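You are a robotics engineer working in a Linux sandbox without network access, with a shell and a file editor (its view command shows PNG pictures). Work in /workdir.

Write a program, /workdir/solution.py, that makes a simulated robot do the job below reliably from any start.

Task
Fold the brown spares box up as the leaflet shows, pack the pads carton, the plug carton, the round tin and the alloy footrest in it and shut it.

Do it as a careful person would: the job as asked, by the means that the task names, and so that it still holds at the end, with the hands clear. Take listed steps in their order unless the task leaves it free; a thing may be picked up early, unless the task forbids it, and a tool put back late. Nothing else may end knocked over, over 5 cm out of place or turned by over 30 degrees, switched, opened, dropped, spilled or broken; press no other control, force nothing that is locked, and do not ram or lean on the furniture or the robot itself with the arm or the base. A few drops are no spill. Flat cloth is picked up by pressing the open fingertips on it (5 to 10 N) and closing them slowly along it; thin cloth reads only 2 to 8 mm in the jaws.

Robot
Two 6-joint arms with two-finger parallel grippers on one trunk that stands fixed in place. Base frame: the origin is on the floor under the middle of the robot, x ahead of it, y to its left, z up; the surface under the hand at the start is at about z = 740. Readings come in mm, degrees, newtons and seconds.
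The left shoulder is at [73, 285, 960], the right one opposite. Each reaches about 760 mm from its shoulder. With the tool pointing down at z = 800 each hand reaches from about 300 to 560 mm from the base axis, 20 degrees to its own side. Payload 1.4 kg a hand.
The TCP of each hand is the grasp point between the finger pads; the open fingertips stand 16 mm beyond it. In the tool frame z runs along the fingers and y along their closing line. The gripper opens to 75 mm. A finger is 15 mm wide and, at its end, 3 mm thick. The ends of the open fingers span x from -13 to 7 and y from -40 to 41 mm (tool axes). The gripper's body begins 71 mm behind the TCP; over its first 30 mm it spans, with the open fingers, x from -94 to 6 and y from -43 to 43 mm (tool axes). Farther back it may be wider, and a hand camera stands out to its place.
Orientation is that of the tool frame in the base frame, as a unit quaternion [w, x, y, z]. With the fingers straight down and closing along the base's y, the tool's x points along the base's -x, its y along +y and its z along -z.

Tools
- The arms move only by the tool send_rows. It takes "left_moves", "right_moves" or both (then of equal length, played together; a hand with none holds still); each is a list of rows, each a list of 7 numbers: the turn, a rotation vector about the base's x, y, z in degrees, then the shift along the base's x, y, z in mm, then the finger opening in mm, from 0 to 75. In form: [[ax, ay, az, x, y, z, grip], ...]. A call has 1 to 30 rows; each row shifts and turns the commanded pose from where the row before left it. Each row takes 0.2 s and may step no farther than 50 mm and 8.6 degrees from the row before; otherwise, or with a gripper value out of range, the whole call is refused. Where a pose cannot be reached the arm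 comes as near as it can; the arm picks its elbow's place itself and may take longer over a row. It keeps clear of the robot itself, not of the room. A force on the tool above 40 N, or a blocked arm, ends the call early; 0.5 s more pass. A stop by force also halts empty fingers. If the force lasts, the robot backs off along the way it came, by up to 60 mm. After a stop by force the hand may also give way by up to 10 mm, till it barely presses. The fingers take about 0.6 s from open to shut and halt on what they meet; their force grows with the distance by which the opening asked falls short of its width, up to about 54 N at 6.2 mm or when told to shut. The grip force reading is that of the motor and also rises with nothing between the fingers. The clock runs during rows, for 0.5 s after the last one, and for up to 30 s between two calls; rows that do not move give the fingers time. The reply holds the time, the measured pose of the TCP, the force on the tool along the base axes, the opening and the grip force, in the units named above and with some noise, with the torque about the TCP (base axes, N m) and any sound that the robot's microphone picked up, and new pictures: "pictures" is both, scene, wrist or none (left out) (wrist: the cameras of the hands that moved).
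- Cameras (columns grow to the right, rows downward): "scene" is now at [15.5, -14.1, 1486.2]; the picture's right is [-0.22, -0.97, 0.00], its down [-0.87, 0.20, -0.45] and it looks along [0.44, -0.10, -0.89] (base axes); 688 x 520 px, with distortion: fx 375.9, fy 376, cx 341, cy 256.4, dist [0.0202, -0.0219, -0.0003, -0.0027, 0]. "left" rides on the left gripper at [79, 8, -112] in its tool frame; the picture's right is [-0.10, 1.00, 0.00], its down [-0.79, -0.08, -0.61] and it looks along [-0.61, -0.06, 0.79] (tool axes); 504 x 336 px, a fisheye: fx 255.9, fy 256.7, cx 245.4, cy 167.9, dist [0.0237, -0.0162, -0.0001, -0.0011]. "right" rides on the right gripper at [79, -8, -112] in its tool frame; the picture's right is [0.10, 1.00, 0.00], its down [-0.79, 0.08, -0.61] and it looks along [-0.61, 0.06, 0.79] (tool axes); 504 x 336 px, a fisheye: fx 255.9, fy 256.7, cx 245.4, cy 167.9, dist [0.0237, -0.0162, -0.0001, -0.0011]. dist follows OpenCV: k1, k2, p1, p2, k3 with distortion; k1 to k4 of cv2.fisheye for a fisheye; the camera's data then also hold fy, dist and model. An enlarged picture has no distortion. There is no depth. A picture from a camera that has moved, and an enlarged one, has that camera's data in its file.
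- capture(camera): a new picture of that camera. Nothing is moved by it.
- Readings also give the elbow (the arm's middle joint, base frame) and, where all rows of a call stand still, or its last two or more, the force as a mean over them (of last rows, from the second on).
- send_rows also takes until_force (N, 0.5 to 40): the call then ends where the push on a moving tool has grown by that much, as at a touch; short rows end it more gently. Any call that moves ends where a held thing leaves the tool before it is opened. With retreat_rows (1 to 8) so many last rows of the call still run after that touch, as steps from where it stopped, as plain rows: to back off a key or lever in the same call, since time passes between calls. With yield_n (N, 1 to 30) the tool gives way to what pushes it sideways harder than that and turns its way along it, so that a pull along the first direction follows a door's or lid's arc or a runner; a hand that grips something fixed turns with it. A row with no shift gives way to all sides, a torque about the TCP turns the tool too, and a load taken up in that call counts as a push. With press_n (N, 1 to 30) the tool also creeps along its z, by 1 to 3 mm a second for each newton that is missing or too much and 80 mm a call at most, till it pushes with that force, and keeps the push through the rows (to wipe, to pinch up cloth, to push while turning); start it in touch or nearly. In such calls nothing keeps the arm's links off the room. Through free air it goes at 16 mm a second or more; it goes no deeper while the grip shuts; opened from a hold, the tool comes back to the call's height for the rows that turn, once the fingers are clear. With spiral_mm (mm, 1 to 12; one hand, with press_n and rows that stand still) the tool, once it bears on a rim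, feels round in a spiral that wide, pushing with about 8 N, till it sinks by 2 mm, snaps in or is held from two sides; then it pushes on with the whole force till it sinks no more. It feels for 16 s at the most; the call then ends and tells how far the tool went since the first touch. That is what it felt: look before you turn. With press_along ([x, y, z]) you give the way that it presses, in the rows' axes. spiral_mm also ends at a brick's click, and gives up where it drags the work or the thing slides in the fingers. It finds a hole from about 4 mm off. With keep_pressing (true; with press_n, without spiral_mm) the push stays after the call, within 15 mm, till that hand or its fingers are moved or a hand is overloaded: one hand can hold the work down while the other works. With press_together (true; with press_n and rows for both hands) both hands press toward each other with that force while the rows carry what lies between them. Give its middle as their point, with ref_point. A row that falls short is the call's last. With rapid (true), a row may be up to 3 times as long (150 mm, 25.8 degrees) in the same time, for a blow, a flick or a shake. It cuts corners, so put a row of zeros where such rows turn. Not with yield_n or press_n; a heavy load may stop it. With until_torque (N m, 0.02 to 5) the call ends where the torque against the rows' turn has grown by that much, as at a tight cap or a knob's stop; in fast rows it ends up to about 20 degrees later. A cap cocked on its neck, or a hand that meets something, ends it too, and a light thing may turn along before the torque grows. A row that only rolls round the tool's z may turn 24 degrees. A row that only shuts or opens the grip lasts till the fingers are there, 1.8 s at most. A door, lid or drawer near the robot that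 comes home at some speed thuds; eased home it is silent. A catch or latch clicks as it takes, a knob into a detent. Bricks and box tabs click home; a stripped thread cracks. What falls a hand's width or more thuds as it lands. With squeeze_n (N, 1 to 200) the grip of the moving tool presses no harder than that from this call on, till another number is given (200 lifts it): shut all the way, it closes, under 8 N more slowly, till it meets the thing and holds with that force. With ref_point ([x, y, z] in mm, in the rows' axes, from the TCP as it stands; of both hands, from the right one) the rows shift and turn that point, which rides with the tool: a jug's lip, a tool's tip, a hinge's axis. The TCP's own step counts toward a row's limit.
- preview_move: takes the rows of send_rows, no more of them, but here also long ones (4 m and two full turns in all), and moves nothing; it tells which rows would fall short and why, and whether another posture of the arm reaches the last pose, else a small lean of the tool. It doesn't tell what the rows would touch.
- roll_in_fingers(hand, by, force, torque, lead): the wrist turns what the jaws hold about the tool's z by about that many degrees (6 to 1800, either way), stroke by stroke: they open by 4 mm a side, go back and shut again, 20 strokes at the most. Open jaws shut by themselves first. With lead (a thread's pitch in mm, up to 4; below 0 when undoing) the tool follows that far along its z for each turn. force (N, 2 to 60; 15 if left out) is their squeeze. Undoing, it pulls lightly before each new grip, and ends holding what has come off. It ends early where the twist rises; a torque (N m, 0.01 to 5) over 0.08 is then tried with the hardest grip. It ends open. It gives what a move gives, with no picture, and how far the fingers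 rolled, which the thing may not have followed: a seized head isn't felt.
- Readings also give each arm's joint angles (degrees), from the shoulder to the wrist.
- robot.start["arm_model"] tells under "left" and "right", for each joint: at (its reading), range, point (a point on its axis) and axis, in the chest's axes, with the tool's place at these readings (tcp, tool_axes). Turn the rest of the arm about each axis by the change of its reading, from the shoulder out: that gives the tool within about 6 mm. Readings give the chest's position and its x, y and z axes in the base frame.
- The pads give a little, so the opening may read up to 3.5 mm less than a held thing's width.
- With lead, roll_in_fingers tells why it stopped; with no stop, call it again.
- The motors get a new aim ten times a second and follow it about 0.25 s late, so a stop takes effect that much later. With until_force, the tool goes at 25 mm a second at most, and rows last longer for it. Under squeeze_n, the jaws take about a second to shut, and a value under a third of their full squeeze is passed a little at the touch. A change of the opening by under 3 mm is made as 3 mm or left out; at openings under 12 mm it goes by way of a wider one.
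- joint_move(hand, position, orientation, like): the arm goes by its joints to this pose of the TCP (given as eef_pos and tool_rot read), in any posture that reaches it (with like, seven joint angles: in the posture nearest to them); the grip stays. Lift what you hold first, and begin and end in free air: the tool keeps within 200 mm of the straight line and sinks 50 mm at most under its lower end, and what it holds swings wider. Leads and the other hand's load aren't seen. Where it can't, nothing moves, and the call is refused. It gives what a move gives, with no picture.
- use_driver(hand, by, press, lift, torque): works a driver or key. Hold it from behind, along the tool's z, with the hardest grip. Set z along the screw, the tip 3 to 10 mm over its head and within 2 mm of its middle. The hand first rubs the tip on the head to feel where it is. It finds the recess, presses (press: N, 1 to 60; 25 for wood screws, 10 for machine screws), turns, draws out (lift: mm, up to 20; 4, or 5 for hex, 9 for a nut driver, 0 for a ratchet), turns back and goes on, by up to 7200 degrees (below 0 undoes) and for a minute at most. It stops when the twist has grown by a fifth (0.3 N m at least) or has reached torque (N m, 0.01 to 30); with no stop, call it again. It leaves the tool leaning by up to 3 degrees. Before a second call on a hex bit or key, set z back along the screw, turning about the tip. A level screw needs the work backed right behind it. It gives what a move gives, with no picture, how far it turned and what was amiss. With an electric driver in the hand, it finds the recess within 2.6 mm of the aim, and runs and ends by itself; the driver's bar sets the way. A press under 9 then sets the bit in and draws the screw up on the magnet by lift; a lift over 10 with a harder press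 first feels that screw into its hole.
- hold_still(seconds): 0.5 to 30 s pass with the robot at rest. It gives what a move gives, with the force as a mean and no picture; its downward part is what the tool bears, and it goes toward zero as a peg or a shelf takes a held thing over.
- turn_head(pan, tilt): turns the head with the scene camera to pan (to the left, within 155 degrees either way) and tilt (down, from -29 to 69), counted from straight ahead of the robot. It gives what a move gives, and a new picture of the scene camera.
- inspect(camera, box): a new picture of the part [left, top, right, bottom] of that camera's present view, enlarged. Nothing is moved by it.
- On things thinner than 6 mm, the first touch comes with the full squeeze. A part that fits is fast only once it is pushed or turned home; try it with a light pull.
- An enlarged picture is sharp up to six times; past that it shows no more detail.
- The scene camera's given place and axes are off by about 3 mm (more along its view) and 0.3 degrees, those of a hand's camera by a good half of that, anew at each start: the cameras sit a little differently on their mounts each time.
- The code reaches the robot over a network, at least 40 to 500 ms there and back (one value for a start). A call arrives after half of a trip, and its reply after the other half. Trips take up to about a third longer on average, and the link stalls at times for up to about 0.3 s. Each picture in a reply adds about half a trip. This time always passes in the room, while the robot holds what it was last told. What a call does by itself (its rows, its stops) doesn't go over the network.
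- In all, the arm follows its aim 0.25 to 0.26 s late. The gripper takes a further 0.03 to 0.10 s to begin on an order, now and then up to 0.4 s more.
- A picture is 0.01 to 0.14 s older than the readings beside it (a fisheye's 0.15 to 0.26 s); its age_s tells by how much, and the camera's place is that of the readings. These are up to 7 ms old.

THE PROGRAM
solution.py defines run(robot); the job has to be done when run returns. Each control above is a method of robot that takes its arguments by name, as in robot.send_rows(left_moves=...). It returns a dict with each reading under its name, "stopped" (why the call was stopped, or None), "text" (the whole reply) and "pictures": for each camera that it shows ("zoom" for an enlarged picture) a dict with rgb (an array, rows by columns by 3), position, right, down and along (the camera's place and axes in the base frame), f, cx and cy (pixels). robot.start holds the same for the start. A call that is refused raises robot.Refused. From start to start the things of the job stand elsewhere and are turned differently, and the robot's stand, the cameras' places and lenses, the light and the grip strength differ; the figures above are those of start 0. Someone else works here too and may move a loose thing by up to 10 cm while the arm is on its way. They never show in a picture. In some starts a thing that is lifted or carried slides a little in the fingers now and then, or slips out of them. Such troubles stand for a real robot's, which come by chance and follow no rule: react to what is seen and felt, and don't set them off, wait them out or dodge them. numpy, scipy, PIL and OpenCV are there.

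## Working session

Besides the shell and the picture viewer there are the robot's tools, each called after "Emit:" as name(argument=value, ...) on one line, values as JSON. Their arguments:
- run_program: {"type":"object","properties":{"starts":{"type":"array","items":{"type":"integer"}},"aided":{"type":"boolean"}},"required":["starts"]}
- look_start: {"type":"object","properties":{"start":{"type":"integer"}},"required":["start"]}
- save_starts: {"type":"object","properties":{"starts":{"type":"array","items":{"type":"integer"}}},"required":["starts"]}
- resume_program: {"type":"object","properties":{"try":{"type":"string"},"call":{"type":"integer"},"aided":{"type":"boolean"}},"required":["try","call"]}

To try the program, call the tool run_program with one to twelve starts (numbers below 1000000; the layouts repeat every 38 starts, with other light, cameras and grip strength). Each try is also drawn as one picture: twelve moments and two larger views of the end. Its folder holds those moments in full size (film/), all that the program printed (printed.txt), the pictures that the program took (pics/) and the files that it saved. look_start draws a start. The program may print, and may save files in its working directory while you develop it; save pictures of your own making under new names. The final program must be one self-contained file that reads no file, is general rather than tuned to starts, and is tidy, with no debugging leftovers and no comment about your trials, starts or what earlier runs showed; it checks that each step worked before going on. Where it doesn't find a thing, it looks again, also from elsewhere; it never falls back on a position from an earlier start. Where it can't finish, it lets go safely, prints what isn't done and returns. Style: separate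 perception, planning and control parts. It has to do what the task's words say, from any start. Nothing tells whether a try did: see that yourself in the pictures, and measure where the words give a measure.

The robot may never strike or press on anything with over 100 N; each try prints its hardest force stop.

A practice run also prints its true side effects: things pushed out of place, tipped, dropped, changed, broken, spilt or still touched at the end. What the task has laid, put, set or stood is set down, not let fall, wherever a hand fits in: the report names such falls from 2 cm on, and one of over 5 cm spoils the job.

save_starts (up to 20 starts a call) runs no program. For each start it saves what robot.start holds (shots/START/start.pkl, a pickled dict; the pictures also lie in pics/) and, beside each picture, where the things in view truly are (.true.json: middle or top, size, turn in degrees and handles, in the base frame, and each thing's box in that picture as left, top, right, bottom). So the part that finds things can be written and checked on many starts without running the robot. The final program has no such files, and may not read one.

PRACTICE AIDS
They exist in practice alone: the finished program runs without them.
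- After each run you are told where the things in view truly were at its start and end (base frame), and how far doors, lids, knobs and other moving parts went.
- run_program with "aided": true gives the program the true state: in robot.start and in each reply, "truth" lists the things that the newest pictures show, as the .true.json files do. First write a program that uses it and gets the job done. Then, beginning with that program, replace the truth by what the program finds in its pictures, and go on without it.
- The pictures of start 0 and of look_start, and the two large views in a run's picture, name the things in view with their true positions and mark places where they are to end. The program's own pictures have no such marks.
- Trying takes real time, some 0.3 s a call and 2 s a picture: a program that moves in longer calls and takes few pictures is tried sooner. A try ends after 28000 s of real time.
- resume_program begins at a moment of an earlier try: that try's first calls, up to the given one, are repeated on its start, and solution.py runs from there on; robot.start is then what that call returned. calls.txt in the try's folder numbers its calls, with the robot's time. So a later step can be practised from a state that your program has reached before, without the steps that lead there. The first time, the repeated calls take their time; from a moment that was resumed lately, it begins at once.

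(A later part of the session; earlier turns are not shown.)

```bash
cd /workdir && cat lib/b_model.py lib/e_eyes.py; cat tmp/build.sh tmp/s.sh tmp/c.sh
```

```text
# ======================================================================
# The blank. Box frame: origin under the floor's middle, y towards the lid
# ======================================================================

CARD = 2.8


class Panel:
    """A rigid panel of the flat blank; a positive fold lifts it off the bench."""

    def __init__(self, parent, outline, outward=(0, 0), offset=0.0, creases=()):
        self.parent = parent
        self.outline = np.array(outline, float)
        self.outward = vec(*outward, 0)
        self.hinge = self.outward * offset + Z * CARD / 2
        self.axis = np.cross(self.outward, Z)
        self.depth = (self.outline @ self.outward[:2]).max() - offset
        self.creases = creases


def symmetric(half):
    return list(half) + [(-x, y) for x, y in reversed(half)]


def make_panels():
    """Each outline's last edge is its own crease; creases lists the edges that join other panels."""
    panels = {
        "floor": Panel(None, symmetric([(91.5, -86.6), (91.5, 86.6)]), creases=(0, 1, 2)),
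        "front": Panel("floor", symmetric([(91.5, -86.6), (91.5, -89.5), (93.2, -95), (93.2, -139.7)]),
                       (0, -1), 86.6, (3,)),
        "top": Panel("front", symmetric([(89.2, -139.7), (89.0, -146.4)]), (0, -1), 139.7, (1,)),
        "inner": Panel("top", symmetric([(89.0, -146.4), (86.6, -197.3), (68.8, -197.3), (66.8, -200.2),
                                         (35.2, -200.2), (33.2, -197.3)]), (0, -1), 146.4),
        "back": Panel("floor", symmetric([(91.5, 86.6), (91.5, 139.6)]), (0, 1), 86.6, (1,)),
        "lid": Panel("back", symmetric([(87.4, 139.6), (87.4, 145.7), (87.4, 294.5), (87.4, 302.0)]),
                     (0, 1), 139.6, (1, 3, 5)),
        "flap": Panel("lid", symmetric([(82.3, 302.0), (70.8, 346.0)]), (0, 1), 302.0),
    }
    for name, s in (("near", -1), ("far", 1)):
        panels[name] = Panel("floor", [(s * 91.5, -83.3), (s * 144.4, -83.3), (s * 144.4, 83.3), (s * 91.5, 83.3)],
                             (s, 0), 91.5, (0, 2))
        for end, e in (("front", -1), ("back", 1)):
            ear = [(94.6, 83.3), (94.6, 142.8), (132.5, 142.8), (142.3, 123.4), (142.3, 83.3)]
            panels[name + "_" + end] = Panel(name, [(s * x, e * y) for x, y in ear], (0, e), 83.3)
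        wing = [(87.4, 145.7), (96, 147.5), (106, 154), (114.5, 163.5), (122.5, 176.5), (132, 195), (132, 276),
                (87.4, 294.5)]
        panels[name + "_wing"] = Panel("lid", [(s * x, y) for x, y in wing], (s, 0), 87.4)
    return panels


PANELS = make_panels()
SLOTS = [np.array([(s * 32.7, -77.5), (s * 69, -77.5), (s * 69, -82.2), (s * 32.7, -82.2)], float) for s in (-1, 1)]


class Box:
    """Where the blank lies (x, y, yaw) and how far each crease is folded."""

    def __init__(self, x, y, yaw, **folds):
        self.state = dict({name: 0.0 for name in PANELS}, x=x, y=y, yaw=yaw, z=0.0, roll=0.0, pitch=0.0)
        self.state.update(folds)

    def changed(self, **values):
        return Box(**dict(self.state, **values))

    def __getitem__(self, key):
        return self.state[key]

    @property
    def pose(self):
        s = self.state
        return frame(turn(Z, s["yaw"]) @ turn(vec(s["roll"], s["pitch"], 0)), (s["x"], s["y"], TABLE_Z + s["z"]))

    def frames(self):
        """For each panel the motion from the flat blank's coordinates into the world."""
        frames = {}
        for name, panel in PANELS.items():
            if panel.parent is None:
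                frames[name] = self.pose
            else:
                frames[name] = frames[panel.parent] @ about(panel.hinge, panel.axis, self.state[name])
        return frames

    def slabs(self, names=PANELS):
        """The panels as convex point sets in the world."""
        frames = self.frames()
        return [apply(frames[n], [(x, y, z) for x, y in PANELS[n].outline for z in (0, CARD)]) for n in names]


def carried(name):
    """A panel and all those that hang on it."""
    return [name] + [n for child, panel in PANELS.items() if panel.parent == name for n in carried(child)]


# ======================================================================
# Looking: the cameras, tied to one world frame
# ======================================================================

DOWN = np.diag([-1.0, 1.0, -1.0])


class Eyes:
    """Takes pictures. The world frame is the scene camera's, levelled on the flat blank."""

    def __init__(self, rig):
        self.rig, self.robot = rig, rig.robot
        self.level, self.box, self.doubt = np.eye(4), None, np.zeros((3, 3))
        self.overview = View(rig.robot.start["pictures"]["scene"])

    def scene(self, reply=None):
        reply = reply or self.robot.capture(camera="scene")
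        self.overview = View(reply["pictures"]["scene"])
        self.overview.pose = self.level @ self.overview.given
        return self.overview

    def zoom(self, points, margin=8):
        """An enlarged scene picture that holds the points."""
        self.overview.pose = self.level @ self.overview.given
        pixels = self.overview.project(points)
        low = np.maximum(pixels.min(0) - margin, 0)
        high = np.minimum(pixels.max(0) + margin, self.overview.size - 1)
        view = View(self.robot.inspect(camera="scene", box=[int(v) for v in (*low, *high)])["pictures"]["zoom"])
        view.pose = self.level @ view.given
        return view

    def wrist(self, arm):
        view = View(self.robot.capture(camera=arm.name)["pictures"][arm.name])
        view.pose = arm.pose @ arm.mount
        return view

    def robot_hulls(self, viewer=None):
        """Convex point sets that cover both arms, without the camera that is looking."""
        hulls = []
        for arm in self.rig.arms:
            parts = hand_parts(arm.opening)
            hulls += [apply(arm.pose, part) for part in (parts[:3] if arm is viewer else parts)]
            if arm is not viewer:
                hulls += arm_parts(arm.kin, arm.q)
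        return hulls

    def blocker(self, viewer=None, margin=4.0):
        hulls = self.robot_hulls(viewer)
        fixed = None if viewer is None else (viewer.pose @ viewer.mount)[:3, 3]

        def blocked(points, eye):
            if fixed is not None:
                return hidden_by(hulls, points + fixed - eye, fixed, margin)
            return hidden_by(hulls, points, eye, margin) | (points[:, 0] < PLATE_SHADOW)
        return blocked

    def level_on(self, box):
        """Take the flat blank as the measure of the bench's height and tilt. Returns the Box."""
        view = self.zoom(box_points(box))
        fit = Fit(view, box, dict(x=10, y=10, yaw=3, z=5, roll=0.3, pitch=0.3), blocked=self.blocker()).run(18)
        if fit.support < 0.7:
            raise Failure("the flat blank is not seen clearly")
        eye, centre = view.pose[:3, 3], fit.box.pose[:3, 3]
        x, y, _ = centre + (centre - eye) * (TABLE_Z - centre[2]) / (centre[2] - eye[2])
        flat = Box(x, y, fit.box["yaw"])
        self.level = flat.pose @ inverse(fit.box.pose) @ self.level
        self.box = flat
        return flat

    def touched(self, shift=14.0, angle=3.0):
        """The box may have slid by about this much."""
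        self.doubt = np.diag(np.maximum(np.diag(self.doubt), vec(shift, shift, angle) ** 2))

    def look(self, arm, **folds):
        """From one wrist picture, update the box and the arm's pose error. folds: for the creases that have been
        worked, the least and greatest likely angle. Returns whether the picture served."""
        view, box, blocked, pivot = self.wrist(arm), self.box, self.blocker(arm), arm.pose[:3, 3]
        shift, angle = arm.error.spreads(arm.q)
        reach = min(30.0, 8 + 1.2 * shift + 6 * angle)
        slide, swing = self.doubt[0, 0] ** 0.5, self.doubt[2, 2] ** 0.5
        spreads = (2 * np.hypot(shift, slide), 2 * np.hypot(angle, swing))
        skip = [n for name in folds for n in carried(name)]
        if slide > 3:
            view.pose = inverse(Fit(view, box, blocked=blocked, skip=skip).locate(3 * slide, 3 * swing)) @ view.pose
        if folds:
            view.pose, reach = Fit(view, box, {}, spreads, blocked, pivot, skip).run(reach).camera, 4.0
            for name, (low, high) in folds.items():
                box = box.changed(**{name: Fit(view, box, blocked=blocked).scan(name, np.arange(low, high + 1, 2.0))})
        bent = {name: 2.0 for name in PANELS if abs(box[name]) > 1 or name in folds}
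        self.fit = fit = Fit(view, box, bent, spreads, blocked, pivot).run(reach)
        if fit.support < 0.7 or fit.count < 40:
            return False
        step, self.doubt = arm.error.learn(arm.q, arm.heading, fit.camera @ inverse(arm.mount), fit.cov[-6:, -6:],
                                           box.pose[:3, 3], self.doubt)
        self.box = fit.box.changed(x=box["x"] + step[0], y=box["y"] + step[1], yaw=box["yaw"] + step[2])
        arm.goal = arm.error.true_pose(arm.goal_q, np.zeros(6))
        return True


def box_points(box, names=PANELS):
    frames = box.frames()
    return np.concatenate([apply(frames[n], np.c_[PANELS[n].outline, np.zeros(len(PANELS[n].outline))]) for n in names])
#!/bin/bash
# usage: build.sh experiment.py [checkpoint.pkl]
cd /workdir; cat lib/[a-h]_*.py exp/common.py $1 > solution.py
if [ -n "$2" ]; then python3 -c "
import base64,zlib,sys
print('CK =',repr(base64.b64encode(zlib.compress(open('$2','rb').read())).decode()))" >> solution.py; fi
python3 -m py_compile solution.py
#!/bin/bash
# s.sh RUN [grep -v pattern]: compact log of every start of a run
for d in /workdir/runs/$(printf %03d $1)_*; do echo "== $(basename $d)"; grep -v "${2:-^zzz}" $d/log.txt | sed -E 's/ lag [0-9]+\/[0-9]+//; s/ miss \[[^]]*\]//; s/ 74[12] / /; s/ +/ /g; s/\[ /[/g; s/\.0\b//g; s/-0\b/0/g; s/ \| *$//' | cut -c1-210; done
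#!/bin/bash
# c.sh RUNDIR from to [grep -v]: compact slice of one log
grep -v "${4:-^zzz}" /workdir/runs/$1/log.txt | sed -n "/$2/,/$3/p" | sed -E 's/ lag [0-9]+\/[0-9]+//; s/ miss \[[^]]*\]//; s/ 74[12] / /; s/ +/ /g; s/\[ /[/g; s/\.0\b//g; s/-0\b/0/g; s/ \| *$//; s/ rot \[[^]]*\]//' | cut -c1-170
```

```bash
cd /workdir && tmp/c.sh 047_start15 'CHECKPOINT ears' 'CHECKPOINT front'; echo; tmp/c.sh 047_start29 'CHECKPOINT ears' 'CHECKPOINT front'; ls runs | tail -12
```

```text
CHECKPOINT ears 194
[427.6] hold l g 0 gF 44 tip [-25 41 -3] off [-5 -1 -6] F [-1 2 23] | far_back=72 far=74 
 look r True n 100 sup 0.96 box 371 -1 0.3 
[431.7] roll x[0 0 0] r g 0 gF 44 tip [80 0 16] off [0 0 -1] F [3 -2 -4]
[432.9] roll x[0 0 0] r g 0 gF 44 tip [66 1 36] off [2 1 -1] F [3 -3 -5] | inner=59 top=4 front=11 
[434.1] roll x[-1 -2 0] r g 0 gF 44 tip [51 2 63] off [0 2 5] F [5 -4 -3] | inner=82 top=8 
[435.4] roll x[-1 -3 -2] r g 30.1 gF 0 tip [33 1 76] off [0 1 1] F [6 -5 -3] | inner=86 front=7 
[436.7] roll x[-2 -2 -2] r g 58.1 gF 1 tip [16 1 77] off [5 1 -6] F [1 -5 3] | inner=87 front=4 
[437.8] roll x[-2 -1 -2] r g 58.2 gF 1 tip [16 0 77] off [4 1 -5] F [1 -6 4]
[438.8] roll x[-3 1 -2] r g 58.2 gF 1 tip [16 0 77] off [4 0 -6] F [-4 -6 5]
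[440] roll x[-3 2 -2] r g 55.3 gF 1 tip [-6 0 78] off [1 0 -4] F [2 -5 1] | inner=127 front=7 top=10 
[441.2] roll x[-3 0 -2] r g 48.5 gF 0 tip [-28 -7 73] off [-8 -7 -2] F [0 -1 -3] | inner=110 far_front=78 top=4 front=0 
[442.5] roll x[0 -2 0] r g 48.5 gF 0 tip [-26 -7 75] off [-6 -7 0] F [2 1 -3] | inner=107 
[443.5] roll x[2 -5 2] r g 48.5 gF 0 tip [-24 -6 76] off [-4 -6 1] F [0 0 -3] | inner=103 
[445.1] roll x[3 -8 2] r g 44.4 gF 0 tip [-24 4 59] off [4 4 -6] F [0 0 -2] | inner=67 top=0 
[446.1] roll x[3 -8 3] r g 44.4 gF 0 tip [-25 4 62] off [3 4 -3] F [3 0 -3]
[447.5] roll x[4 -8 4] r g 41.4 gF 0 tip [-29 -3 47] off [3 -3 -4] F [-6 -4 2]
[449.5] roll x[3 -4 5] r g 35.4 gF 0 tip [-29 0 36] off [1 0 -3] F [-4 -3 1]
[450.7] roll x[4 -5 6] r g 28.4 gF 0 tip [-26 1 30] off [-2 1 1] F [-7 -5 1]
[451.8] roll x[3 -2 6] r g 19.4 gF 0 tip [-19 3 26] off [-2 3 3] F [-2 -1 3]
[452.8] roll x[2 -1 6] r g 0 gF 39 tip [-9 3 26] off [-3 3 6] F [-2 0 2]
[453.8] roll x[2 -1 4] r g 0 gF 39 tip [-9 4 25] off [-4 4 6] F [0 1 4]
[454.9] roll x[2 -1 3] r g 0 gF 40 tip [-7 1 22] off [-2 1 2] F [1 1 2]
[456.7] squeezed r g 0 gF 39 tip [-6 1 22] off [-1 1 2] F [-2 1 2]
[459.2] front
CHECKPOINT front 224

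CHECKPOINT ears 233
[500.5] hold l g 0 gF 41 tip [-25 40 0] off [-5 -2 -3] F [0 5 24] | (370 5 0 0) far_back=68 far=74 
 look r True n 92 sup 0.90 box 375 6 0.4 
[504.4] roll x[0 0 0] r g 0 gF 42 tip [79 -1 16] off [-1 -1 -1] F [5 -2 -4]
[505.6] roll x[0 0 0] r g 0 gF 42 tip [65 1 37] off [1 1 -1] F [5 -3 -5] | inner=62 top=4 front=10 
[507.1] roll x[0 -1 0] r g 0 gF 42 tip [51 1 64] off [-1 1 6] F [4 -2 -3] | inner=84 top=7 front=8 
[508.3] roll x[0 1 -2] r g 30.1 gF 0 tip [32 0 77] off [0 0 2] F [5 -4 -2] | inner=87 front=6 
[509.5] roll x[-1 -1 -2] r g 58 gF 1 tip [17 0 75] off [6 0 -8] F [1 -4 2] | inner=81 
[510.5] roll x[-2 0 -1] r g 58 gF 2 tip [17 0 75] off [5 0 -7] F [1 -5 3]
[511.5] roll x[-2 1 -1] r g 58 gF 1 tip [16 0 75] off [5 0 -7] F [-1 -5 2] | inner=82 
[512.8] roll x[-2 3 -1] r g 55.2 gF 0 tip [-6 0 79] off [1 0 -3] F [4 -5 0] | inner=125 top=9 
[514] roll x[-2 4 -1] r g 48.1 gF 0 tip [-29 -5 76] off [-9 -5 1] F [-1 -1 -2] | inner=69 top=0 front=0 
[515.2] roll x[0 -2 1] r g 48.1 gF 0 tip [-27 -2 77] off [-7 -1 3] F [3 0 -3] | inner=66 
[516.4] roll x[2 -6 3] r g 48.1 gF 0 tip [-24 1 77] off [-4 2 2] F [6 2 -3]
[517.8] roll x[4 -9 3] r g 45.1 gF 0 tip [-20 -7 55] off [8 -7 -10] F [0 0 -4]
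[519] roll x[3 -6 4] r g 45.1 gF 0 tip [-23 -1 59] off [5 -1 -6] F [0 0 -3]
[520] roll x[3 -7 5] r g 45.1 gF 0 tip [-24 -1 61] off [4 -1 -3] F [1 -1 -4]
[521.6] roll x[3 -6 5] r g 42.1 gF 0 tip [-33 -2 50] off [0 -2 -2] F [-5 -3 1]
[523] roll x[3 -5 6] r g 36.1 gF 0 tip [-30 -1 36] off [0 -1 -3] F [-6 -4 2]
[524.2] roll x[3 -3 7] r g 28.1 gF 0 tip [-26 1 31] off [-2 1 2] F [-7 -6 2]
[525.2] roll x[3 -2 6] r g 19.1 gF 0 tip [-21 3 28] off [-4 4 5] F [0 0 3]
[526.2] roll x[3 -2 5] r g 19.1 gF 0 tip [-18 1 25] off [-1 1 2] F [0 0 3]
[527.2] roll x[2 -1 5] r g 0 gF 40 tip [-7 2 24] off [-2 2 4] F [-2 0 1]
[529.1] squeezed r g 0 gF 40 tip [-7 2 24] off [-2 2 4] F [-3 -1 2]
[531.5] front
CHECKPOINT front 263
039_start23
039_start29
040_start29
041_start29
042_start29
043_start29
044_start29
045_start29
046_start29
047_start15
047_start23
047_start29
```

```bash
cd /workdir && tmp/c.sh 047_start23 'CHECKPOINT front' 'zzzz' | head -80
```

```text
CHECKPOINT front 267
[665.1] drag [[-6, -1, 0]] | (387 -76 1 0) inner=73 
[667.9] dragged
 look r False n 14 sup 0.70 box 381 -89 0.7 
 look l True n 121 sup 0.98 box 383 -75 1.1 
[685.3] shut l g 51.9 gF 17 tip [-8 5 2] off [4 5 -1] F [-3 1 21] | inner=0 near_front=0 
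[688.9] lever 42 44 l g 28.8 gF 0 tip [-3 7 2] off [-5 7 -6] F [-7 1 22] | (392 -75 0 0) far_wing=4 
[695.3] far_wing
 look l True n 134 sup 1.00 box 384 -77 0.2 far_wing 1(4)
[704.9] shut l g 53.5 gF 15 tip [-9 0 1] off [4 0 -1] F [6 -2 21]
[708.5] lever 42 44 l g 29.4 gF 0 tip [1 2 2] off [-2 1 -5] F [-5 -1 19] | far_wing=14 
[714.9] far_wing | (394 -75 1 0) 
 look l True n 124 sup 0.91 box 386 -77 0.3 far_wing 0(14)
[725] shut l g 52.7 gF 17 tip [-8 2 2] off [4 2 -1] F [-2 0 22] | (396 -74 0 0) 
[728.6] lever 42 44 l g 40.3 gF 15 tip [0 4 2] off [2 4 -2] F [-6 0 21] | far_wing=60 
[735.5] far_wing | far_wing=28 
 look l True n 109 sup 0.81 box 388 -79 0.4 far_wing 9(28)
[744.9] shut l g 44.7 gF 10 tip [-5 -2 2] off [3 -2 -1] F [0 1 20]
[748.7] lever 48 43 l g 34.2 gF 14 tip [4 -1 2] off [4 -1 -4] F [-3 0 18] | (401 -74 0 0) far_wing=86 
[755.3] far_wing | far_wing=44 
 look l True n 131 sup 0.99 box 393 -76 0.2 far_wing 42(44)
[765.2] shut l g 34.2 gF 3 tip [-4 0 3] off [5 0 0] F [0 1 11] | (403 -74 0 0) far_wing=49 near=68 
[768.1] pinch l g 2.1 gF 58 tip [1 1 3] off [6 0 0] F [2 -1 13] | far_wing=91 
[772.7] bent 58 l g 3.6 gF 58 tip [-6 -2 1] off [-1 -2 -2] F [5 -4 17] | (390 -75 -2 0) far_wing=142 
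[779.6] far_wing | (383 -73 -2 0) far_wing=76 
 look l True n 108 sup 0.98 box 378 -73 -2.3 far_wing 73(76)
[786.3] stand l g 75 gF 0 tip [-54 3 3] off [4 3 0] F [1 -1 17]
[788.8] flat l g 60.9 gF 0 tip [-47 3 6] off [0 0 0] F [-4 2 1] | far_wing=86 STOP row 7 (left hand): F 40 N 
[792.5] far_wing | (375 -79 4 0) far_wing=76 
 look l True n 83 sup 0.83 box 370 -80 3.8 
[804.7] shut l g 52.9 gF 16 tip [-9 -3 3] off [3 -2 0] F [-6 -3 19] | (372 -78 4 0) near_front=78 far_front=0 
[808.4] lever 42 44 l g 29.2 gF 0 tip [-3 -1 0] off [-5 -1 -8] F [-2 1 16] | near_wing=9 
[815] near_wing
 look l False n 91 sup 0.65 box 370 -80 3.8 near_wing 0(9)
[830.3] drag [[-5, 4, 0]] | (395 -91 5 0) far_front=79 inner=73 far_wing=0 near_wing=0 
[833.1] dragged
 look r False n 34 sup 0.61 box 400 -94 3.8 
 look l True n 103 sup 0.84 box 389 -91 5 
[850.4] shut l g 48.3 gF 14 tip [-5 -1 3] off [5 -1 0] F [-6 0 20] | (391 -90 5 0) near_wing=9 far_wing=76 inner=0 far_front=0 
[854.4] lever 42 44 l g 40.5 gF 16 tip [-2 0 0] off [0 0 -4] F [-3 0 16] | near_wing=56 
[860.9] near_wing | near_wing=26 
 look l False n 94 sup 0.65 box 389 -91 5 near_wing 0(26)
[868.8] shut l g 65.5 gF 0 tip [-11 -1 4] off [0 0 0] F [0 -1 2] | STOP row 2 (left hand): F 40 N 
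[873.4] lever 42 44 l g 31.5 gF 8 tip [0 0 6] off [-2 0 -1] F [-3 -2 12] | near_wing=74 
[879.9] near_wing | near_wing=36 
 look l False n 97 sup 0.67 box 389 -91 5 near_wing 0(36)
[889.5] shut l g 42.8 gF 6 tip [-7 1 3] off [0 1 1] F [-5 -2 20] | (388 -90 5 0) 
[893.1] lever 42 44 l g 27.3 gF 0 tip [-7 2 0] off [-11 2 -8] F [-1 1 16] | near_wing=100 
[899.6] near_wing | near_wing=50 
 look l False n 94 sup 0.66 box 389 -91 5 near_wing 0(50)
[908] shut l g 30.4 gF 0 tip [-4 -1 3] off [-3 -1 1] F [-3 -1 19] | (385 -89 5 0) near_wing=57 
[912.2] lever 42 44 l g 27.5 gF 2 tip [-3 -1 0] off [-6 -1 -8] F [-2 0 17] | near_wing=99 
[918.6] near_wing | near_wing=53 
 look l False n 92 sup 0.65 box 389 -91 5 near_wing 0(53)
[928] shut l g 43.5 gF 6 tip [-5 -4 3] off [2 -4 1] F [-3 -3 20] | (381 -88 5 0) 
[932] lever 42 44 l g 27.3 gF 0 tip [-4 -3 0] off [-7 -3 -8] F [-2 0 16] | near_wing=107 
[938.5] near_wing | near_wing=58 
 look l True n 92 sup 0.73 box 373 -87 4.9 near_wing 55(58)
 look l True n 81 sup 0.76 box 372 -87 4.7 
[950.5] shut l g 31.3 gF 0 tip [-8 -5 3] off [3 -4 0] F [-4 1 14] | far=70 
[953.3] pinch l g 2.1 gF 58 tip [-3 -4 3] off [1 -4 1] F [0 0 13] | (379 -88 6 0) near_wing=91 
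[958] bent 54 l g 4.2 gF 58 tip [-12 -7 5] off [-7 -7 3] F [-7 1 19] | (375 -87 745 3 2) near_wing=134 
[964.7] near_wing | (385 -86 6 0) near_wing=72 
 look l True n 75 sup 0.80 box 365 -77 4.4 near_wing 90(72)
[971.7] stand l g 74.3 gF 0 tip [-57 1 3] off [-1 1 1] F [-4 -3 17]
[977.8] flat l g 27.3 gF 5 tip [-45 0 3] off [13 0 1] F [1 -2 18] | near_wing=96 
[981.4] near_wing | (389 -87 3 0) near_wing=72 
[995.2] drag [[-5, 6, 0]] | (412 -102 3 0) far_front=78 inner=73 far_wing=0 near_wing=0 
[998.3] dragged
 look r False n 16 sup 0.43 box 395 -96 4.4 
 look l True n 97 sup 0.80 box 411 -101 3.8 
[1014.9] shut l g 52.3 gF 15 tip [-6 2 3] off [6 2 0] F [-2 3 23] | (412 -96 3 0) far_wing=76 near_wing=72 far_front=0 near_front=0 
[1018.5] lever 42 43 l g 29.2 gF 0 tip [3 3 4] off [1 3 -4] F [-4 4 16] | (410 -94 3 0) flap=8 
[1024.9] flap | (409 -107 3 0) 
 look l True n 76 sup 0.79 box 398 -106 2.6 flap 34(8)
[1034.1] shut l g 44.5 gF 9 tip [-2 2 4] off [10 1 1] F [-2 5 13] | (409 -103 3 0) flap=10 
[1038.4] lever 48 34 l g 39.7 gF 16 tip [-4 1 4] off [1 1 4] F [-5 3 16] | flap=62 
[1045.1] flap | (409 -106 3 0) flap=30 
 look l False n 61 sup 0.65 box 398 -106 2.6 flap 34(30)
[1054.3] shut l g 39.9 gF 7 tip [-3 0 4] off [7 0 1] F [-2 5 15] | (410 -103 3 0) flap=32 
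```

```bash
cd /workdir && for r in 044 045 046; do echo == $r; tmp/c.sh ${r}_start29 'hold' 'zzzz' | cut -c1-150 | sed -E 's/ gF [0-9]+//; s/roll x\[[^]]*\]//' ; done
```

```text
== 044
[469.8] hold l g 0 tip [-24 44 -4] off [-4 2 -7] F [-4 2 29] | (366 -8 1 0) near_back=79 inner=18 near=69 far_back=77 far=78 near_front=79 far_f
 look r True n 119 sup 0.92 box 370 -2 1.8 
[474.6]  r g 0 tip [69 -3 9] off [-6 -3 4] F [4 -2 -3] | inner=36 top=8 front=8 
[475.8]  r g 0 tip [66 -5 22] off [-4 -5 -1] F [6 -4 -6] | inner=32 front=15 
[477]  r g 0 tip [57 -4 41] off [-3 -4 1] F [5 -4 -5] | inner=25 top=5 front=34 
[478.2]  r g 0 tip [45 -2 52] off [0 -2 0] F [6 -5 -4] | front=48 
[479.4]  r g 7.9 tip [31 2 57] off [0 2 1] F [3 -4 -3] | front=69 far_front=84 near_front=81 
[480.5]  r g 21.9 tip [19 3 51] off [-1 3 0] F [5 -2 -2] | front=87 far_front=89 near_front=88 near=68 
[481.5]  r g 35.7 tip [16 2 44] off [4 2 -2] F [6 -5 -2] | top=6 inner=27 front=94 far_front=114 near_front=101 
[483]  r g 45.8 tip [8 1 43] off [1 1 0] F [-1 -4 -1] | top=11 inner=37 front=98 far_front=144 near_front=113 
[484.9]  r g 48.6 tip [10 1 42] off [4 1 1] F [-1 -7 2] | top=15 inner=44 far_front=150 near_front=118 
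[486.3]  r g 45.4 tip [9 0 46] off [4 0 7] F [-5 -10 12] | top=21 inner=45 front=100 far_front=154 near=69 near_front=124 
[487.5]  r g 45.4 tip [9 0 45] off [3 0 6] F [-4 -12 15] | top=23 near_front=126 
[488.6]  r g 45.4 tip [8 0 44] off [2 0 5] F [-3 -13 18] | top=25 near=71 far_front=155 near_front=127 
[490.1]  r g 41.9 tip [6 0 51] off [1 0 15] F [-1 -14 27] | top=29 inner=43 near=72 near_front=131 
[491.1]  r g 42 tip [6 0 51] off [1 0 14] F [0 -12 28] | top=31 near_front=132 
[492.1]  r g 42 tip [6 0 50] off [1 0 14] F [2 -11 27] | top=32 near=74 near_front=133 
[493.3]  r g 38.4 tip [4 -1 52] off [-2 -1 20] F [-1 -12 30] | top=34 near_front=135 
[494.3]  r g 38.5 tip [4 -1 53] off [-2 -1 21] F [1 -8 30] | far_front=154 
[495.3]  r g 38.5 tip [4 -1 53] off [-2 0 21] F [1 -9 29] | top=35 near=75 near_front=137 
[496.3]  r g 28.9 tip [-5 0 51] off [-10 0 27] F [-1 -10 32] | far_front=153 
[497.4]  r g 28.9 tip [-5 0 51] off [-10 0 27] F [-1 -10 32] | top=37 near_front=139 
[498.4]  r g 28.9 tip [-5 0 51] off [-10 0 27] F [0 -8 31]
[499.4]  r g 18.3 tip [-10 -2 49] off [-14 -2 31] F [1 -3 33] | top=46 inner=32 near=76 near_front=143 
[500.4]  r g 18.3 tip [-11 -2 49] off [-14 -2 31] F [2 -2 34] | top=48 inner=29 
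[501.4]  r g 18.3 tip [-11 -2 49] off [-14 -2 31] F [0 -3 35] | top=50 inner=27 near_front=144 
[502.4]  r g 0 tip [-18 -1 49] off [-14 -1 33] F [0 -3 33] | top=58 inner=20 far_front=151 near=77 near_front=147 
[503.4]  r g 0 tip [-18 -1 49] off [-14 -1 33] F [1 -3 33]
[504.4]  r g 0 tip [-19 -1 49] off [-14 -1 33] F [0 -2 34]
CHECKPOINT front 258
== 045
[469.7] hold l g 0 tip [-25 44 -4] off [-5 2 -7] F [-5 1 29] | (366 -8 1 0) near_back=79 inner=18 near=69 far_back=77 far=77 near_front=79 far_f
 look r True n 121 sup 0.92 box 370 -3 1.9 
[474.3]  r g 0 tip [68 -3 12] off [-7 -3 5] F [3 -2 -2] | inner=35 top=7 front=7 
[475.5]  r g 0 tip [67 -6 29] off [-6 -6 1] F [6 -4 -7] | inner=31 front=16 
[476.5]  r g 0 tip [67 -6 29] off [-6 -6 1] F [3 -1 -5]
[477.5]  r g 0 tip [68 -5 30] off [-5 -5 2] F [3 -2 -6]
[478.8]  r g 0 tip [68 4 51] off [3 4 2] F [3 -3 -4] | inner=29 top=6 front=25 
[480]  r g 0 tip [51 4 69] off [2 4 1] F [5 -4 -3] | front=43 
[481.2]  r g 0 tip [31 3 79] off [2 3 -1] F [4 -3 -4] | front=59 far_front=80 
[482.2]  r g 15.9 tip [11 0 80] off [3 0 -6] F [6 -3 -2] | front=75 far_front=85 near=68 near_front=83 
[483.4]  r g 39.8 tip [-10 3 83] off [1 3 0] F [1 -2 6] | top=7 inner=32 front=88 far_front=89 near_front=91 
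[484.4]  r g 46 tip [-22 3 76] off [1 3 1] F [2 -2 9] | top=12 inner=42 front=94 far_front=108 near_front=104 
[485.9]  r g 43.6 tip [-29 2 70] off [2 2 6] F [0 -2 7] | top=15 inner=49 front=97 far_front=134 near_front=113 near=71 
[486.9]  r g 43.6 tip [-30 2 69] off [1 2 5] F [2 -2 8] | far_front=136 near_front=114 
[487.9]  r g 43.6 tip [-30 2 68] off [1 2 4] F [4 -3 11] | top=16 inner=51 
[490]  r g 38.2 tip [-32 1 63] off [0 1 11] F [-2 -9 22] | top=21 far_front=139 near_front=119 near=73 
[491.2]  r g 38.2 tip [-33 1 62] off [0 1 10] F [1 -10 25] | top=23 near_front=121 
[492.2]  r g 38.2 tip [-33 1 61] off [0 1 9] F [2 -10 27] | top=24 near_front=122 near=74 
CHECKPOINT front 247
== 046
[469.7] hold l g 0 tip [-25 43 -4] off [-5 1 -7] F [-5 2 30] | (366 -8 2 0) near_back=79 inner=18 near=69 far_back=77 far=77 near_front=79 far_f
 look r True n 127 sup 0.97 box 370 -3 2 
[474.1]  r g 0 tip [88 1 9] off [8 1 0] F [5 -8 -3] | inner=28 top=3 
[475.4]  r g 0 tip [75 -2 35] off [2 -2 0] F [5 -4 -4] | inner=33 top=7 front=12 
[476.6]  r g 0 tip [69 -2 54] off [1 -2 -3] F [3 -3 -5] | front=24 
[477.8]  r g 0 tip [51 0 80] off [0 0 1] F [5 -4 -4] | front=43 
[479.1]  r g 30 tip [27 2 93] off [0 2 1] F [4 -3 -3] | front=59 far_front=81 
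[480.3]  r g 60.1 tip [2 2 97] off [-1 2 1] F [0 -2 5] | inner=35 front=73 far_front=85 near=68 near_front=82 
[481.5]  r g 57.3 tip [-16 2 90] off [-1 2 1] F [1 -2 6] | top=10 inner=41 front=83 far_front=88 near_front=86 
[482.7]  r g 50.9 tip [-24 0 76] off [2 0 -4] F [0 -2 2] | top=12 inner=43 front=94 far_front=107 near_front=104 
[484.6]  r g 45.4 tip [-30 -1 67] off [3 -1 1] F [-1 -4 8] | top=16 inner=51 front=97 far_front=136 near_front=115 near=72 
[486]  r g 42.8 tip [-33 -1 64] off [3 -1 12] F [-3 -9 21] | top=19 far_front=138 near_front=117 
[487.2]  r g 42.6 tip [-33 -1 63] off [2 -1 11] F [-3 -10 26] | top=22 near_front=119 near=74 
[488.5]  r g 42.6 tip [-33 -2 60] off [2 -2 8] F [1 -10 28] | top=24 near_front=121 
[489.9]  r g 35.5 tip [-34 -2 56] off [-2 -2 17] F [-1 -11 33] | top=26 near_front=123 near=75 
[490.9]  r g 35.5 tip [-34 -2 55] off [-2 -2 16] F [-2 -10 32] | top=27 far_front=136 near_front=124 
[491.9]  r g 35.5 tip [-32 -4 54] off [0 -4 15] F [1 -7 32] | top=29 
CHECKPOINT front 246
```

```bash
cd /workdir && cat lib/a_geom.py | sed -n 1,256p
```

```text
import cv2
import numpy as np
from scipy.linalg import block_diag
from scipy.optimize import nnls
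from scipy.spatial import ConvexHull
from scipy.spatial.transform import Rotation

# ======================================================================
# Geometry: frames, arm kinematics, cameras (mm and degrees throughout)
# ======================================================================

TABLE_Z = 740.0
X, Y, Z = np.eye(3)


def vec(*values):
    return np.array(values, float)


def unit(v):
    return np.asarray(v, float) / np.linalg.norm(v)


def wrap(angle):
    return (angle + 180.0) % 360.0 - 180.0


def sind(angle):
    return np.sin(np.radians(angle))


def cosd(angle):
    return np.cos(np.radians(angle))


def turn(axis, angle=1.0):
    """Rotation matrix of the rotation vector axis * angle."""
    return cv2.Rodrigues(np.radians(np.asarray(axis, float) * angle))[0]


def rotvec(matrix):
    return Rotation.from_matrix(matrix).as_rotvec(degrees=True)


def frame(rot=None, pos=(0, 0, 0)):
    pose = np.eye(4)
    if rot is not None:
        pose[:3, :3] = rot
    pose[:3, 3] = pos
    return pose


def inverse(pose):
    return frame(pose[:3, :3].T, -pose[:3, :3].T @ pose[:3, 3])


def apply(pose, points):
    return np.asarray(points, float) @ pose[:3, :3].T + pose[:3, 3]


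def about(point, axis, angle):
    """The rigid motion that turns about a line."""
    rot = turn(axis, angle)
    return frame(rot, np.asarray(point, float) - rot @ np.asarray(point, float))


def blend(a, b, share):
    rot = turn(rotvec(b[:3, :3] @ a[:3, :3].T), share) @ a[:3, :3]
    return frame(rot, a[:3, 3] + share * (b[:3, 3] - a[:3, 3]))


def distance(a, b):
    """Shift and turn between two poses."""
    return np.linalg.norm(b[:3, 3] - a[:3, 3]), np.linalg.norm(rotvec(b[:3, :3] @ a[:3, :3].T))


class Kinematics:
    """Closed-form model of one arm, built from the robot's own description."""

    JOINTS = (0, 1, 3, 4, 5, 6)
    HOME = vec(0, 0, 90, 0, 90, 0)

    def __init__(self, model, chest):
        points = [vec(*model["point"][j]) + chest for j in self.JOINTS]
        axes = [unit(model["axis"][j]) for j in self.JOINTS]
        tool = frame(np.array(model["tool_axes"], float).T, vec(*model["tcp"]) + chest)
        for n, j in enumerate(self.JOINTS):
            motion = about(points[n], axes[n], self.HOME[n] - model["at"][j])
            for k in range(n + 1, 6):
                points[k], axes[k] = apply(motion, points[k]), motion[:3, :3] @ axes[k]
            tool = motion @ tool
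        self.points, self.axes = np.array(points), np.round(axes)
        self.tool = frame(np.round(tool[:3, :3]), tool[:3, 3])
        self.limits = np.array([model["range"][j] for j in self.JOINTS], float)
        self.base = self.points[0]
        self.wrist = vec(self.points[4][0], self.base[1], self.points[5][2])
        self.wrist_in_tool = apply(inverse(self.tool), self.wrist)

    def links(self, q):
        motions, motion = [], np.eye(4)
        for point, axis, angle in zip(self.points, self.axes, q - self.HOME):
            motion = motion @ about(point, axis, angle)
            motions.append(motion)
        return motions

    def forward(self, q):
        return self.links(q)[-1] @ self.tool

    def jacobian(self, q):
        """Tool shift (mm) and turn (degrees) per degree of each joint."""
        motions = self.links(q)
        tcp = (motions[-1] @ self.tool)[:3, 3]
        columns = []
        for motion, point, axis in zip(motions, self.points, self.axes):
            axis = motion[:3, :3] @ axis
            columns.append(np.r_[np.radians(np.cross(axis, tcp - apply(motion, point))), axis])
        return np.array(columns).T

    def solve(self, pose):
        """Elbow-up joint angles for a tool pose, and the margin to the nearest limit (below 0: out of reach)."""
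        wrist = apply(pose, self.wrist_in_tool) - self.base
        yaw = np.degrees(np.arctan2(wrist[1], wrist[0]))
        rot = turn(Z, -yaw) @ pose[:3, :3]
        side = np.degrees(np.arcsin(np.clip(rot[1, 2], -1, 1)))
        pitch = wrap(np.degrees(np.arctan2(-rot[2, 2], rot[0, 2])) - 45) + 45
        roll = (turn(Y, pitch) @ turn(Z, side)).T @ rot @ self.tool[:3, :3].T
        roll = np.degrees(np.arctan2(roll[2, 1], roll[1, 1]))
        shoulder = self.points[1] - self.base
        upper, fore = self.points[2] - self.points[1], self.points[3] - self.points[2]
        link = self.wrist[0] - self.points[3][0]
        out = np.hypot(wrist[0], wrist[1]) - link * cosd(pitch) - shoulder[0]
        up = wrist[2] + link * sind(pitch) - shoulder[2]
        a, b, c = upper[2], np.hypot(fore[0], fore[2]), np.hypot(out, up)
        reach = min(c, a + b - 1e-3)
        bend = np.degrees(np.arccos(np.clip((reach ** 2 - a * a - b * b) / (2 * a * b), -1, 1)))
        q2 = np.degrees(np.arctan2(out, up) - np.arctan2(b * sind(bend), a + b * cosd(bend)))
        q3 = bend + np.degrees(np.arctan2(fore[2], fore[0]))
        q = vec(yaw * self.axes[0][2], q2, q3, wrap(pitch - q2 - q3 + 90),
                90 + side * self.axes[4][2], roll * self.axes[5][0])
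        margin = min((q - self.limits[:, 0]).min(), (self.limits[:, 1] - q).min(), (a + b - c) / 2)
        return q, margin


class View:
    """A picture with its camera; pose is the camera's frame (right, down, along) in the world."""

    def __init__(self, data):
        self.rgb = np.asarray(data["rgb"])
        axes = np.array([data["right"], data["down"], data["along"]], float).T
        self.given = frame(Rotation.from_matrix(axes).as_matrix(), data["position"])
        self.pose = self.given
        self.focal = vec(data["f"], data.get("fy", data["f"]))
        self.centre = vec(data["cx"], data["cy"])
        self.model = data.get("model")
        self.dist = np.asarray(data.get("dist", np.zeros(5)), float)
        self.size = vec(self.rgb.shape[1], self.rgb.shape[0])

    def project(self, points, pose=None):
        local = apply(inverse(self.pose if pose is None else pose), points)
        x, y, z = local[..., 0], local[..., 1], local[..., 2]
        k = self.dist
        if self.model == "fisheye":
            radius = np.maximum(np.hypot(x, y), 1e-9)
            t = np.arctan2(radius, z)
            t2 = np.minimum(t, 1.4) ** 2
            scale = t * (1 + t2 * (k[0] + t2 * (k[1] + t2 * (k[2] + t2 * k[3])))) / radius
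            a, b = x * scale, y * scale
        else:
            z = np.maximum(z, 1.0)
            a, b = x / z, y / z
            r2 = np.minimum(a * a + b * b, 2.5)
            gain = 1 + r2 * (k[0] + r2 * (k[1] + r2 * k[4]))
            a, b = (a * gain + 2 * k[2] * a * b + k[3] * (r2 + 2 * a * a),
                    b * gain + k[2] * (r2 + 2 * b * b) + 2 * k[3] * a * b)
        return np.stack([a, b], -1) * self.focal + self.centre

    def rays(self, pixels):
        """Unit directions in the world of the given pixels."""
        flat = ((np.asarray(pixels, float) - self.centre) / self.focal).reshape(-1, 1, 2)
        if self.model == "fisheye":
            flat = cv2.fisheye.undistortPoints(flat, np.eye(3), self.dist[:4])
        else:
            flat = cv2.undistortPoints(flat, np.eye(3), self.dist)
        rays = np.c_[flat.reshape(-1, 2), np.ones(len(flat))] @ self.pose[:3, :3].T
        return rays / np.linalg.norm(rays, axis=1, keepdims=True)

    def inside(self, pixels, border=0):
        ok = np.all((pixels >= border) & (pixels <= self.size - 1 - border), axis=-1)
        if self.model == "fisheye":
            ok &= np.linalg.norm((pixels - self.centre) / self.focal, axis=-1) < 1.03
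        return ok

    def sample(self, image, pixels):
        pixels = np.asarray(pixels, np.float32)
        shape = pixels.shape[:-1]
        grid = pixels.reshape(-1, shape[-1], 2)
        values = cv2.remap(image, grid[..., 0].copy(), grid[..., 1].copy(), cv2.INTER_LINEAR,
                           borderMode=cv2.BORDER_REPLICATE)
        return values.reshape(shape + image.shape[2:])


def corners(xs, ys, zs):
    return [(x, y, z) for x in xs for y in ys for z in zs]


def hand_parts(opening):
    """The hand as convex point sets in the tool frame: two fingers, body, wrist, camera."""
    fingers = []
    for s in (-1, 1):
        inner = s * opening / 2
        fingers.append(corners((-3, 6), (inner, inner + 3 * s), (16,))
                       + corners((-60, 8), (inner, inner + 22 * s), (-55,))
                       + corners((-92, 8), (inner, inner + 22 * s), (-71,)))
    return [np.array(part, float) for part in fingers + [
        corners((-94, 8), (-52, 52), (-66, -101)),
        corners((-78, -10), (-34, 34), (-101, -200)),
        corners((68, 100), (-22, 22), (-106, -138)) + corners((-12,), (-8, 8), (-112, -130))]]


def gap(a, b):
    """Distance between two convex point sets; 0 if they overlap."""
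    points = (a[:, None] - b[None]).reshape(-1, 3)
    weights = nnls(np.vstack([points.T, np.full(len(points), 1e4)]), vec(0, 0, 0, 1e4), maxiter=2000)[0]
    return np.linalg.norm(weights @ points)


def clearance(these, those, enough=60.0):
    """Least distance between two lists of convex point sets, up to enough."""
    for a in these:
        for b in those:
            if np.maximum(a.min(0) - b.max(0), b.min(0) - a.max(0)).max() < enough:
                enough = min(enough, gap(a, b))
    return enough


def hidden_by(hulls, points, eye, margin):
    """Which points lie behind any of the convex point sets, as seen from the eye."""
    hidden = np.zeros(len(points), bool)
    for hull in hulls:
        planes = ConvexHull(hull).equations
        start = planes[:, :3] @ eye + planes[:, 3] - margin
        rate = (points - eye) @ planes[:, :3].T
        share = -start / np.where(np.abs(rate) < 1e-9, 1e-9, rate)
        enter = np.where(rate < 0, share, 0).max(1)
        leave = np.where(rate >= 0, share, 1).min(1)
        hidden |= enter < np.minimum(leave, 1)
    return hidden


def arm_parts(kin, q):
    """Upper arm, forearm and wrist motors as convex point sets in the world."""
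    motions, p = kin.links(q), kin.points
    parts = ((1, p[1], corners((-38, 38), (-42, 42), (-30, 300))),
             (2, p[2], corners((-35,), (-42, 42), (-35, 95)) + corners((280,), (-38, 38), (25, 95))),
             (3, p[3], corners((-35, 105), (-38, 38), (-35, 90))))
    return [apply(motions[link], origin + np.array(points, float)) for link, origin, points in parts]
```

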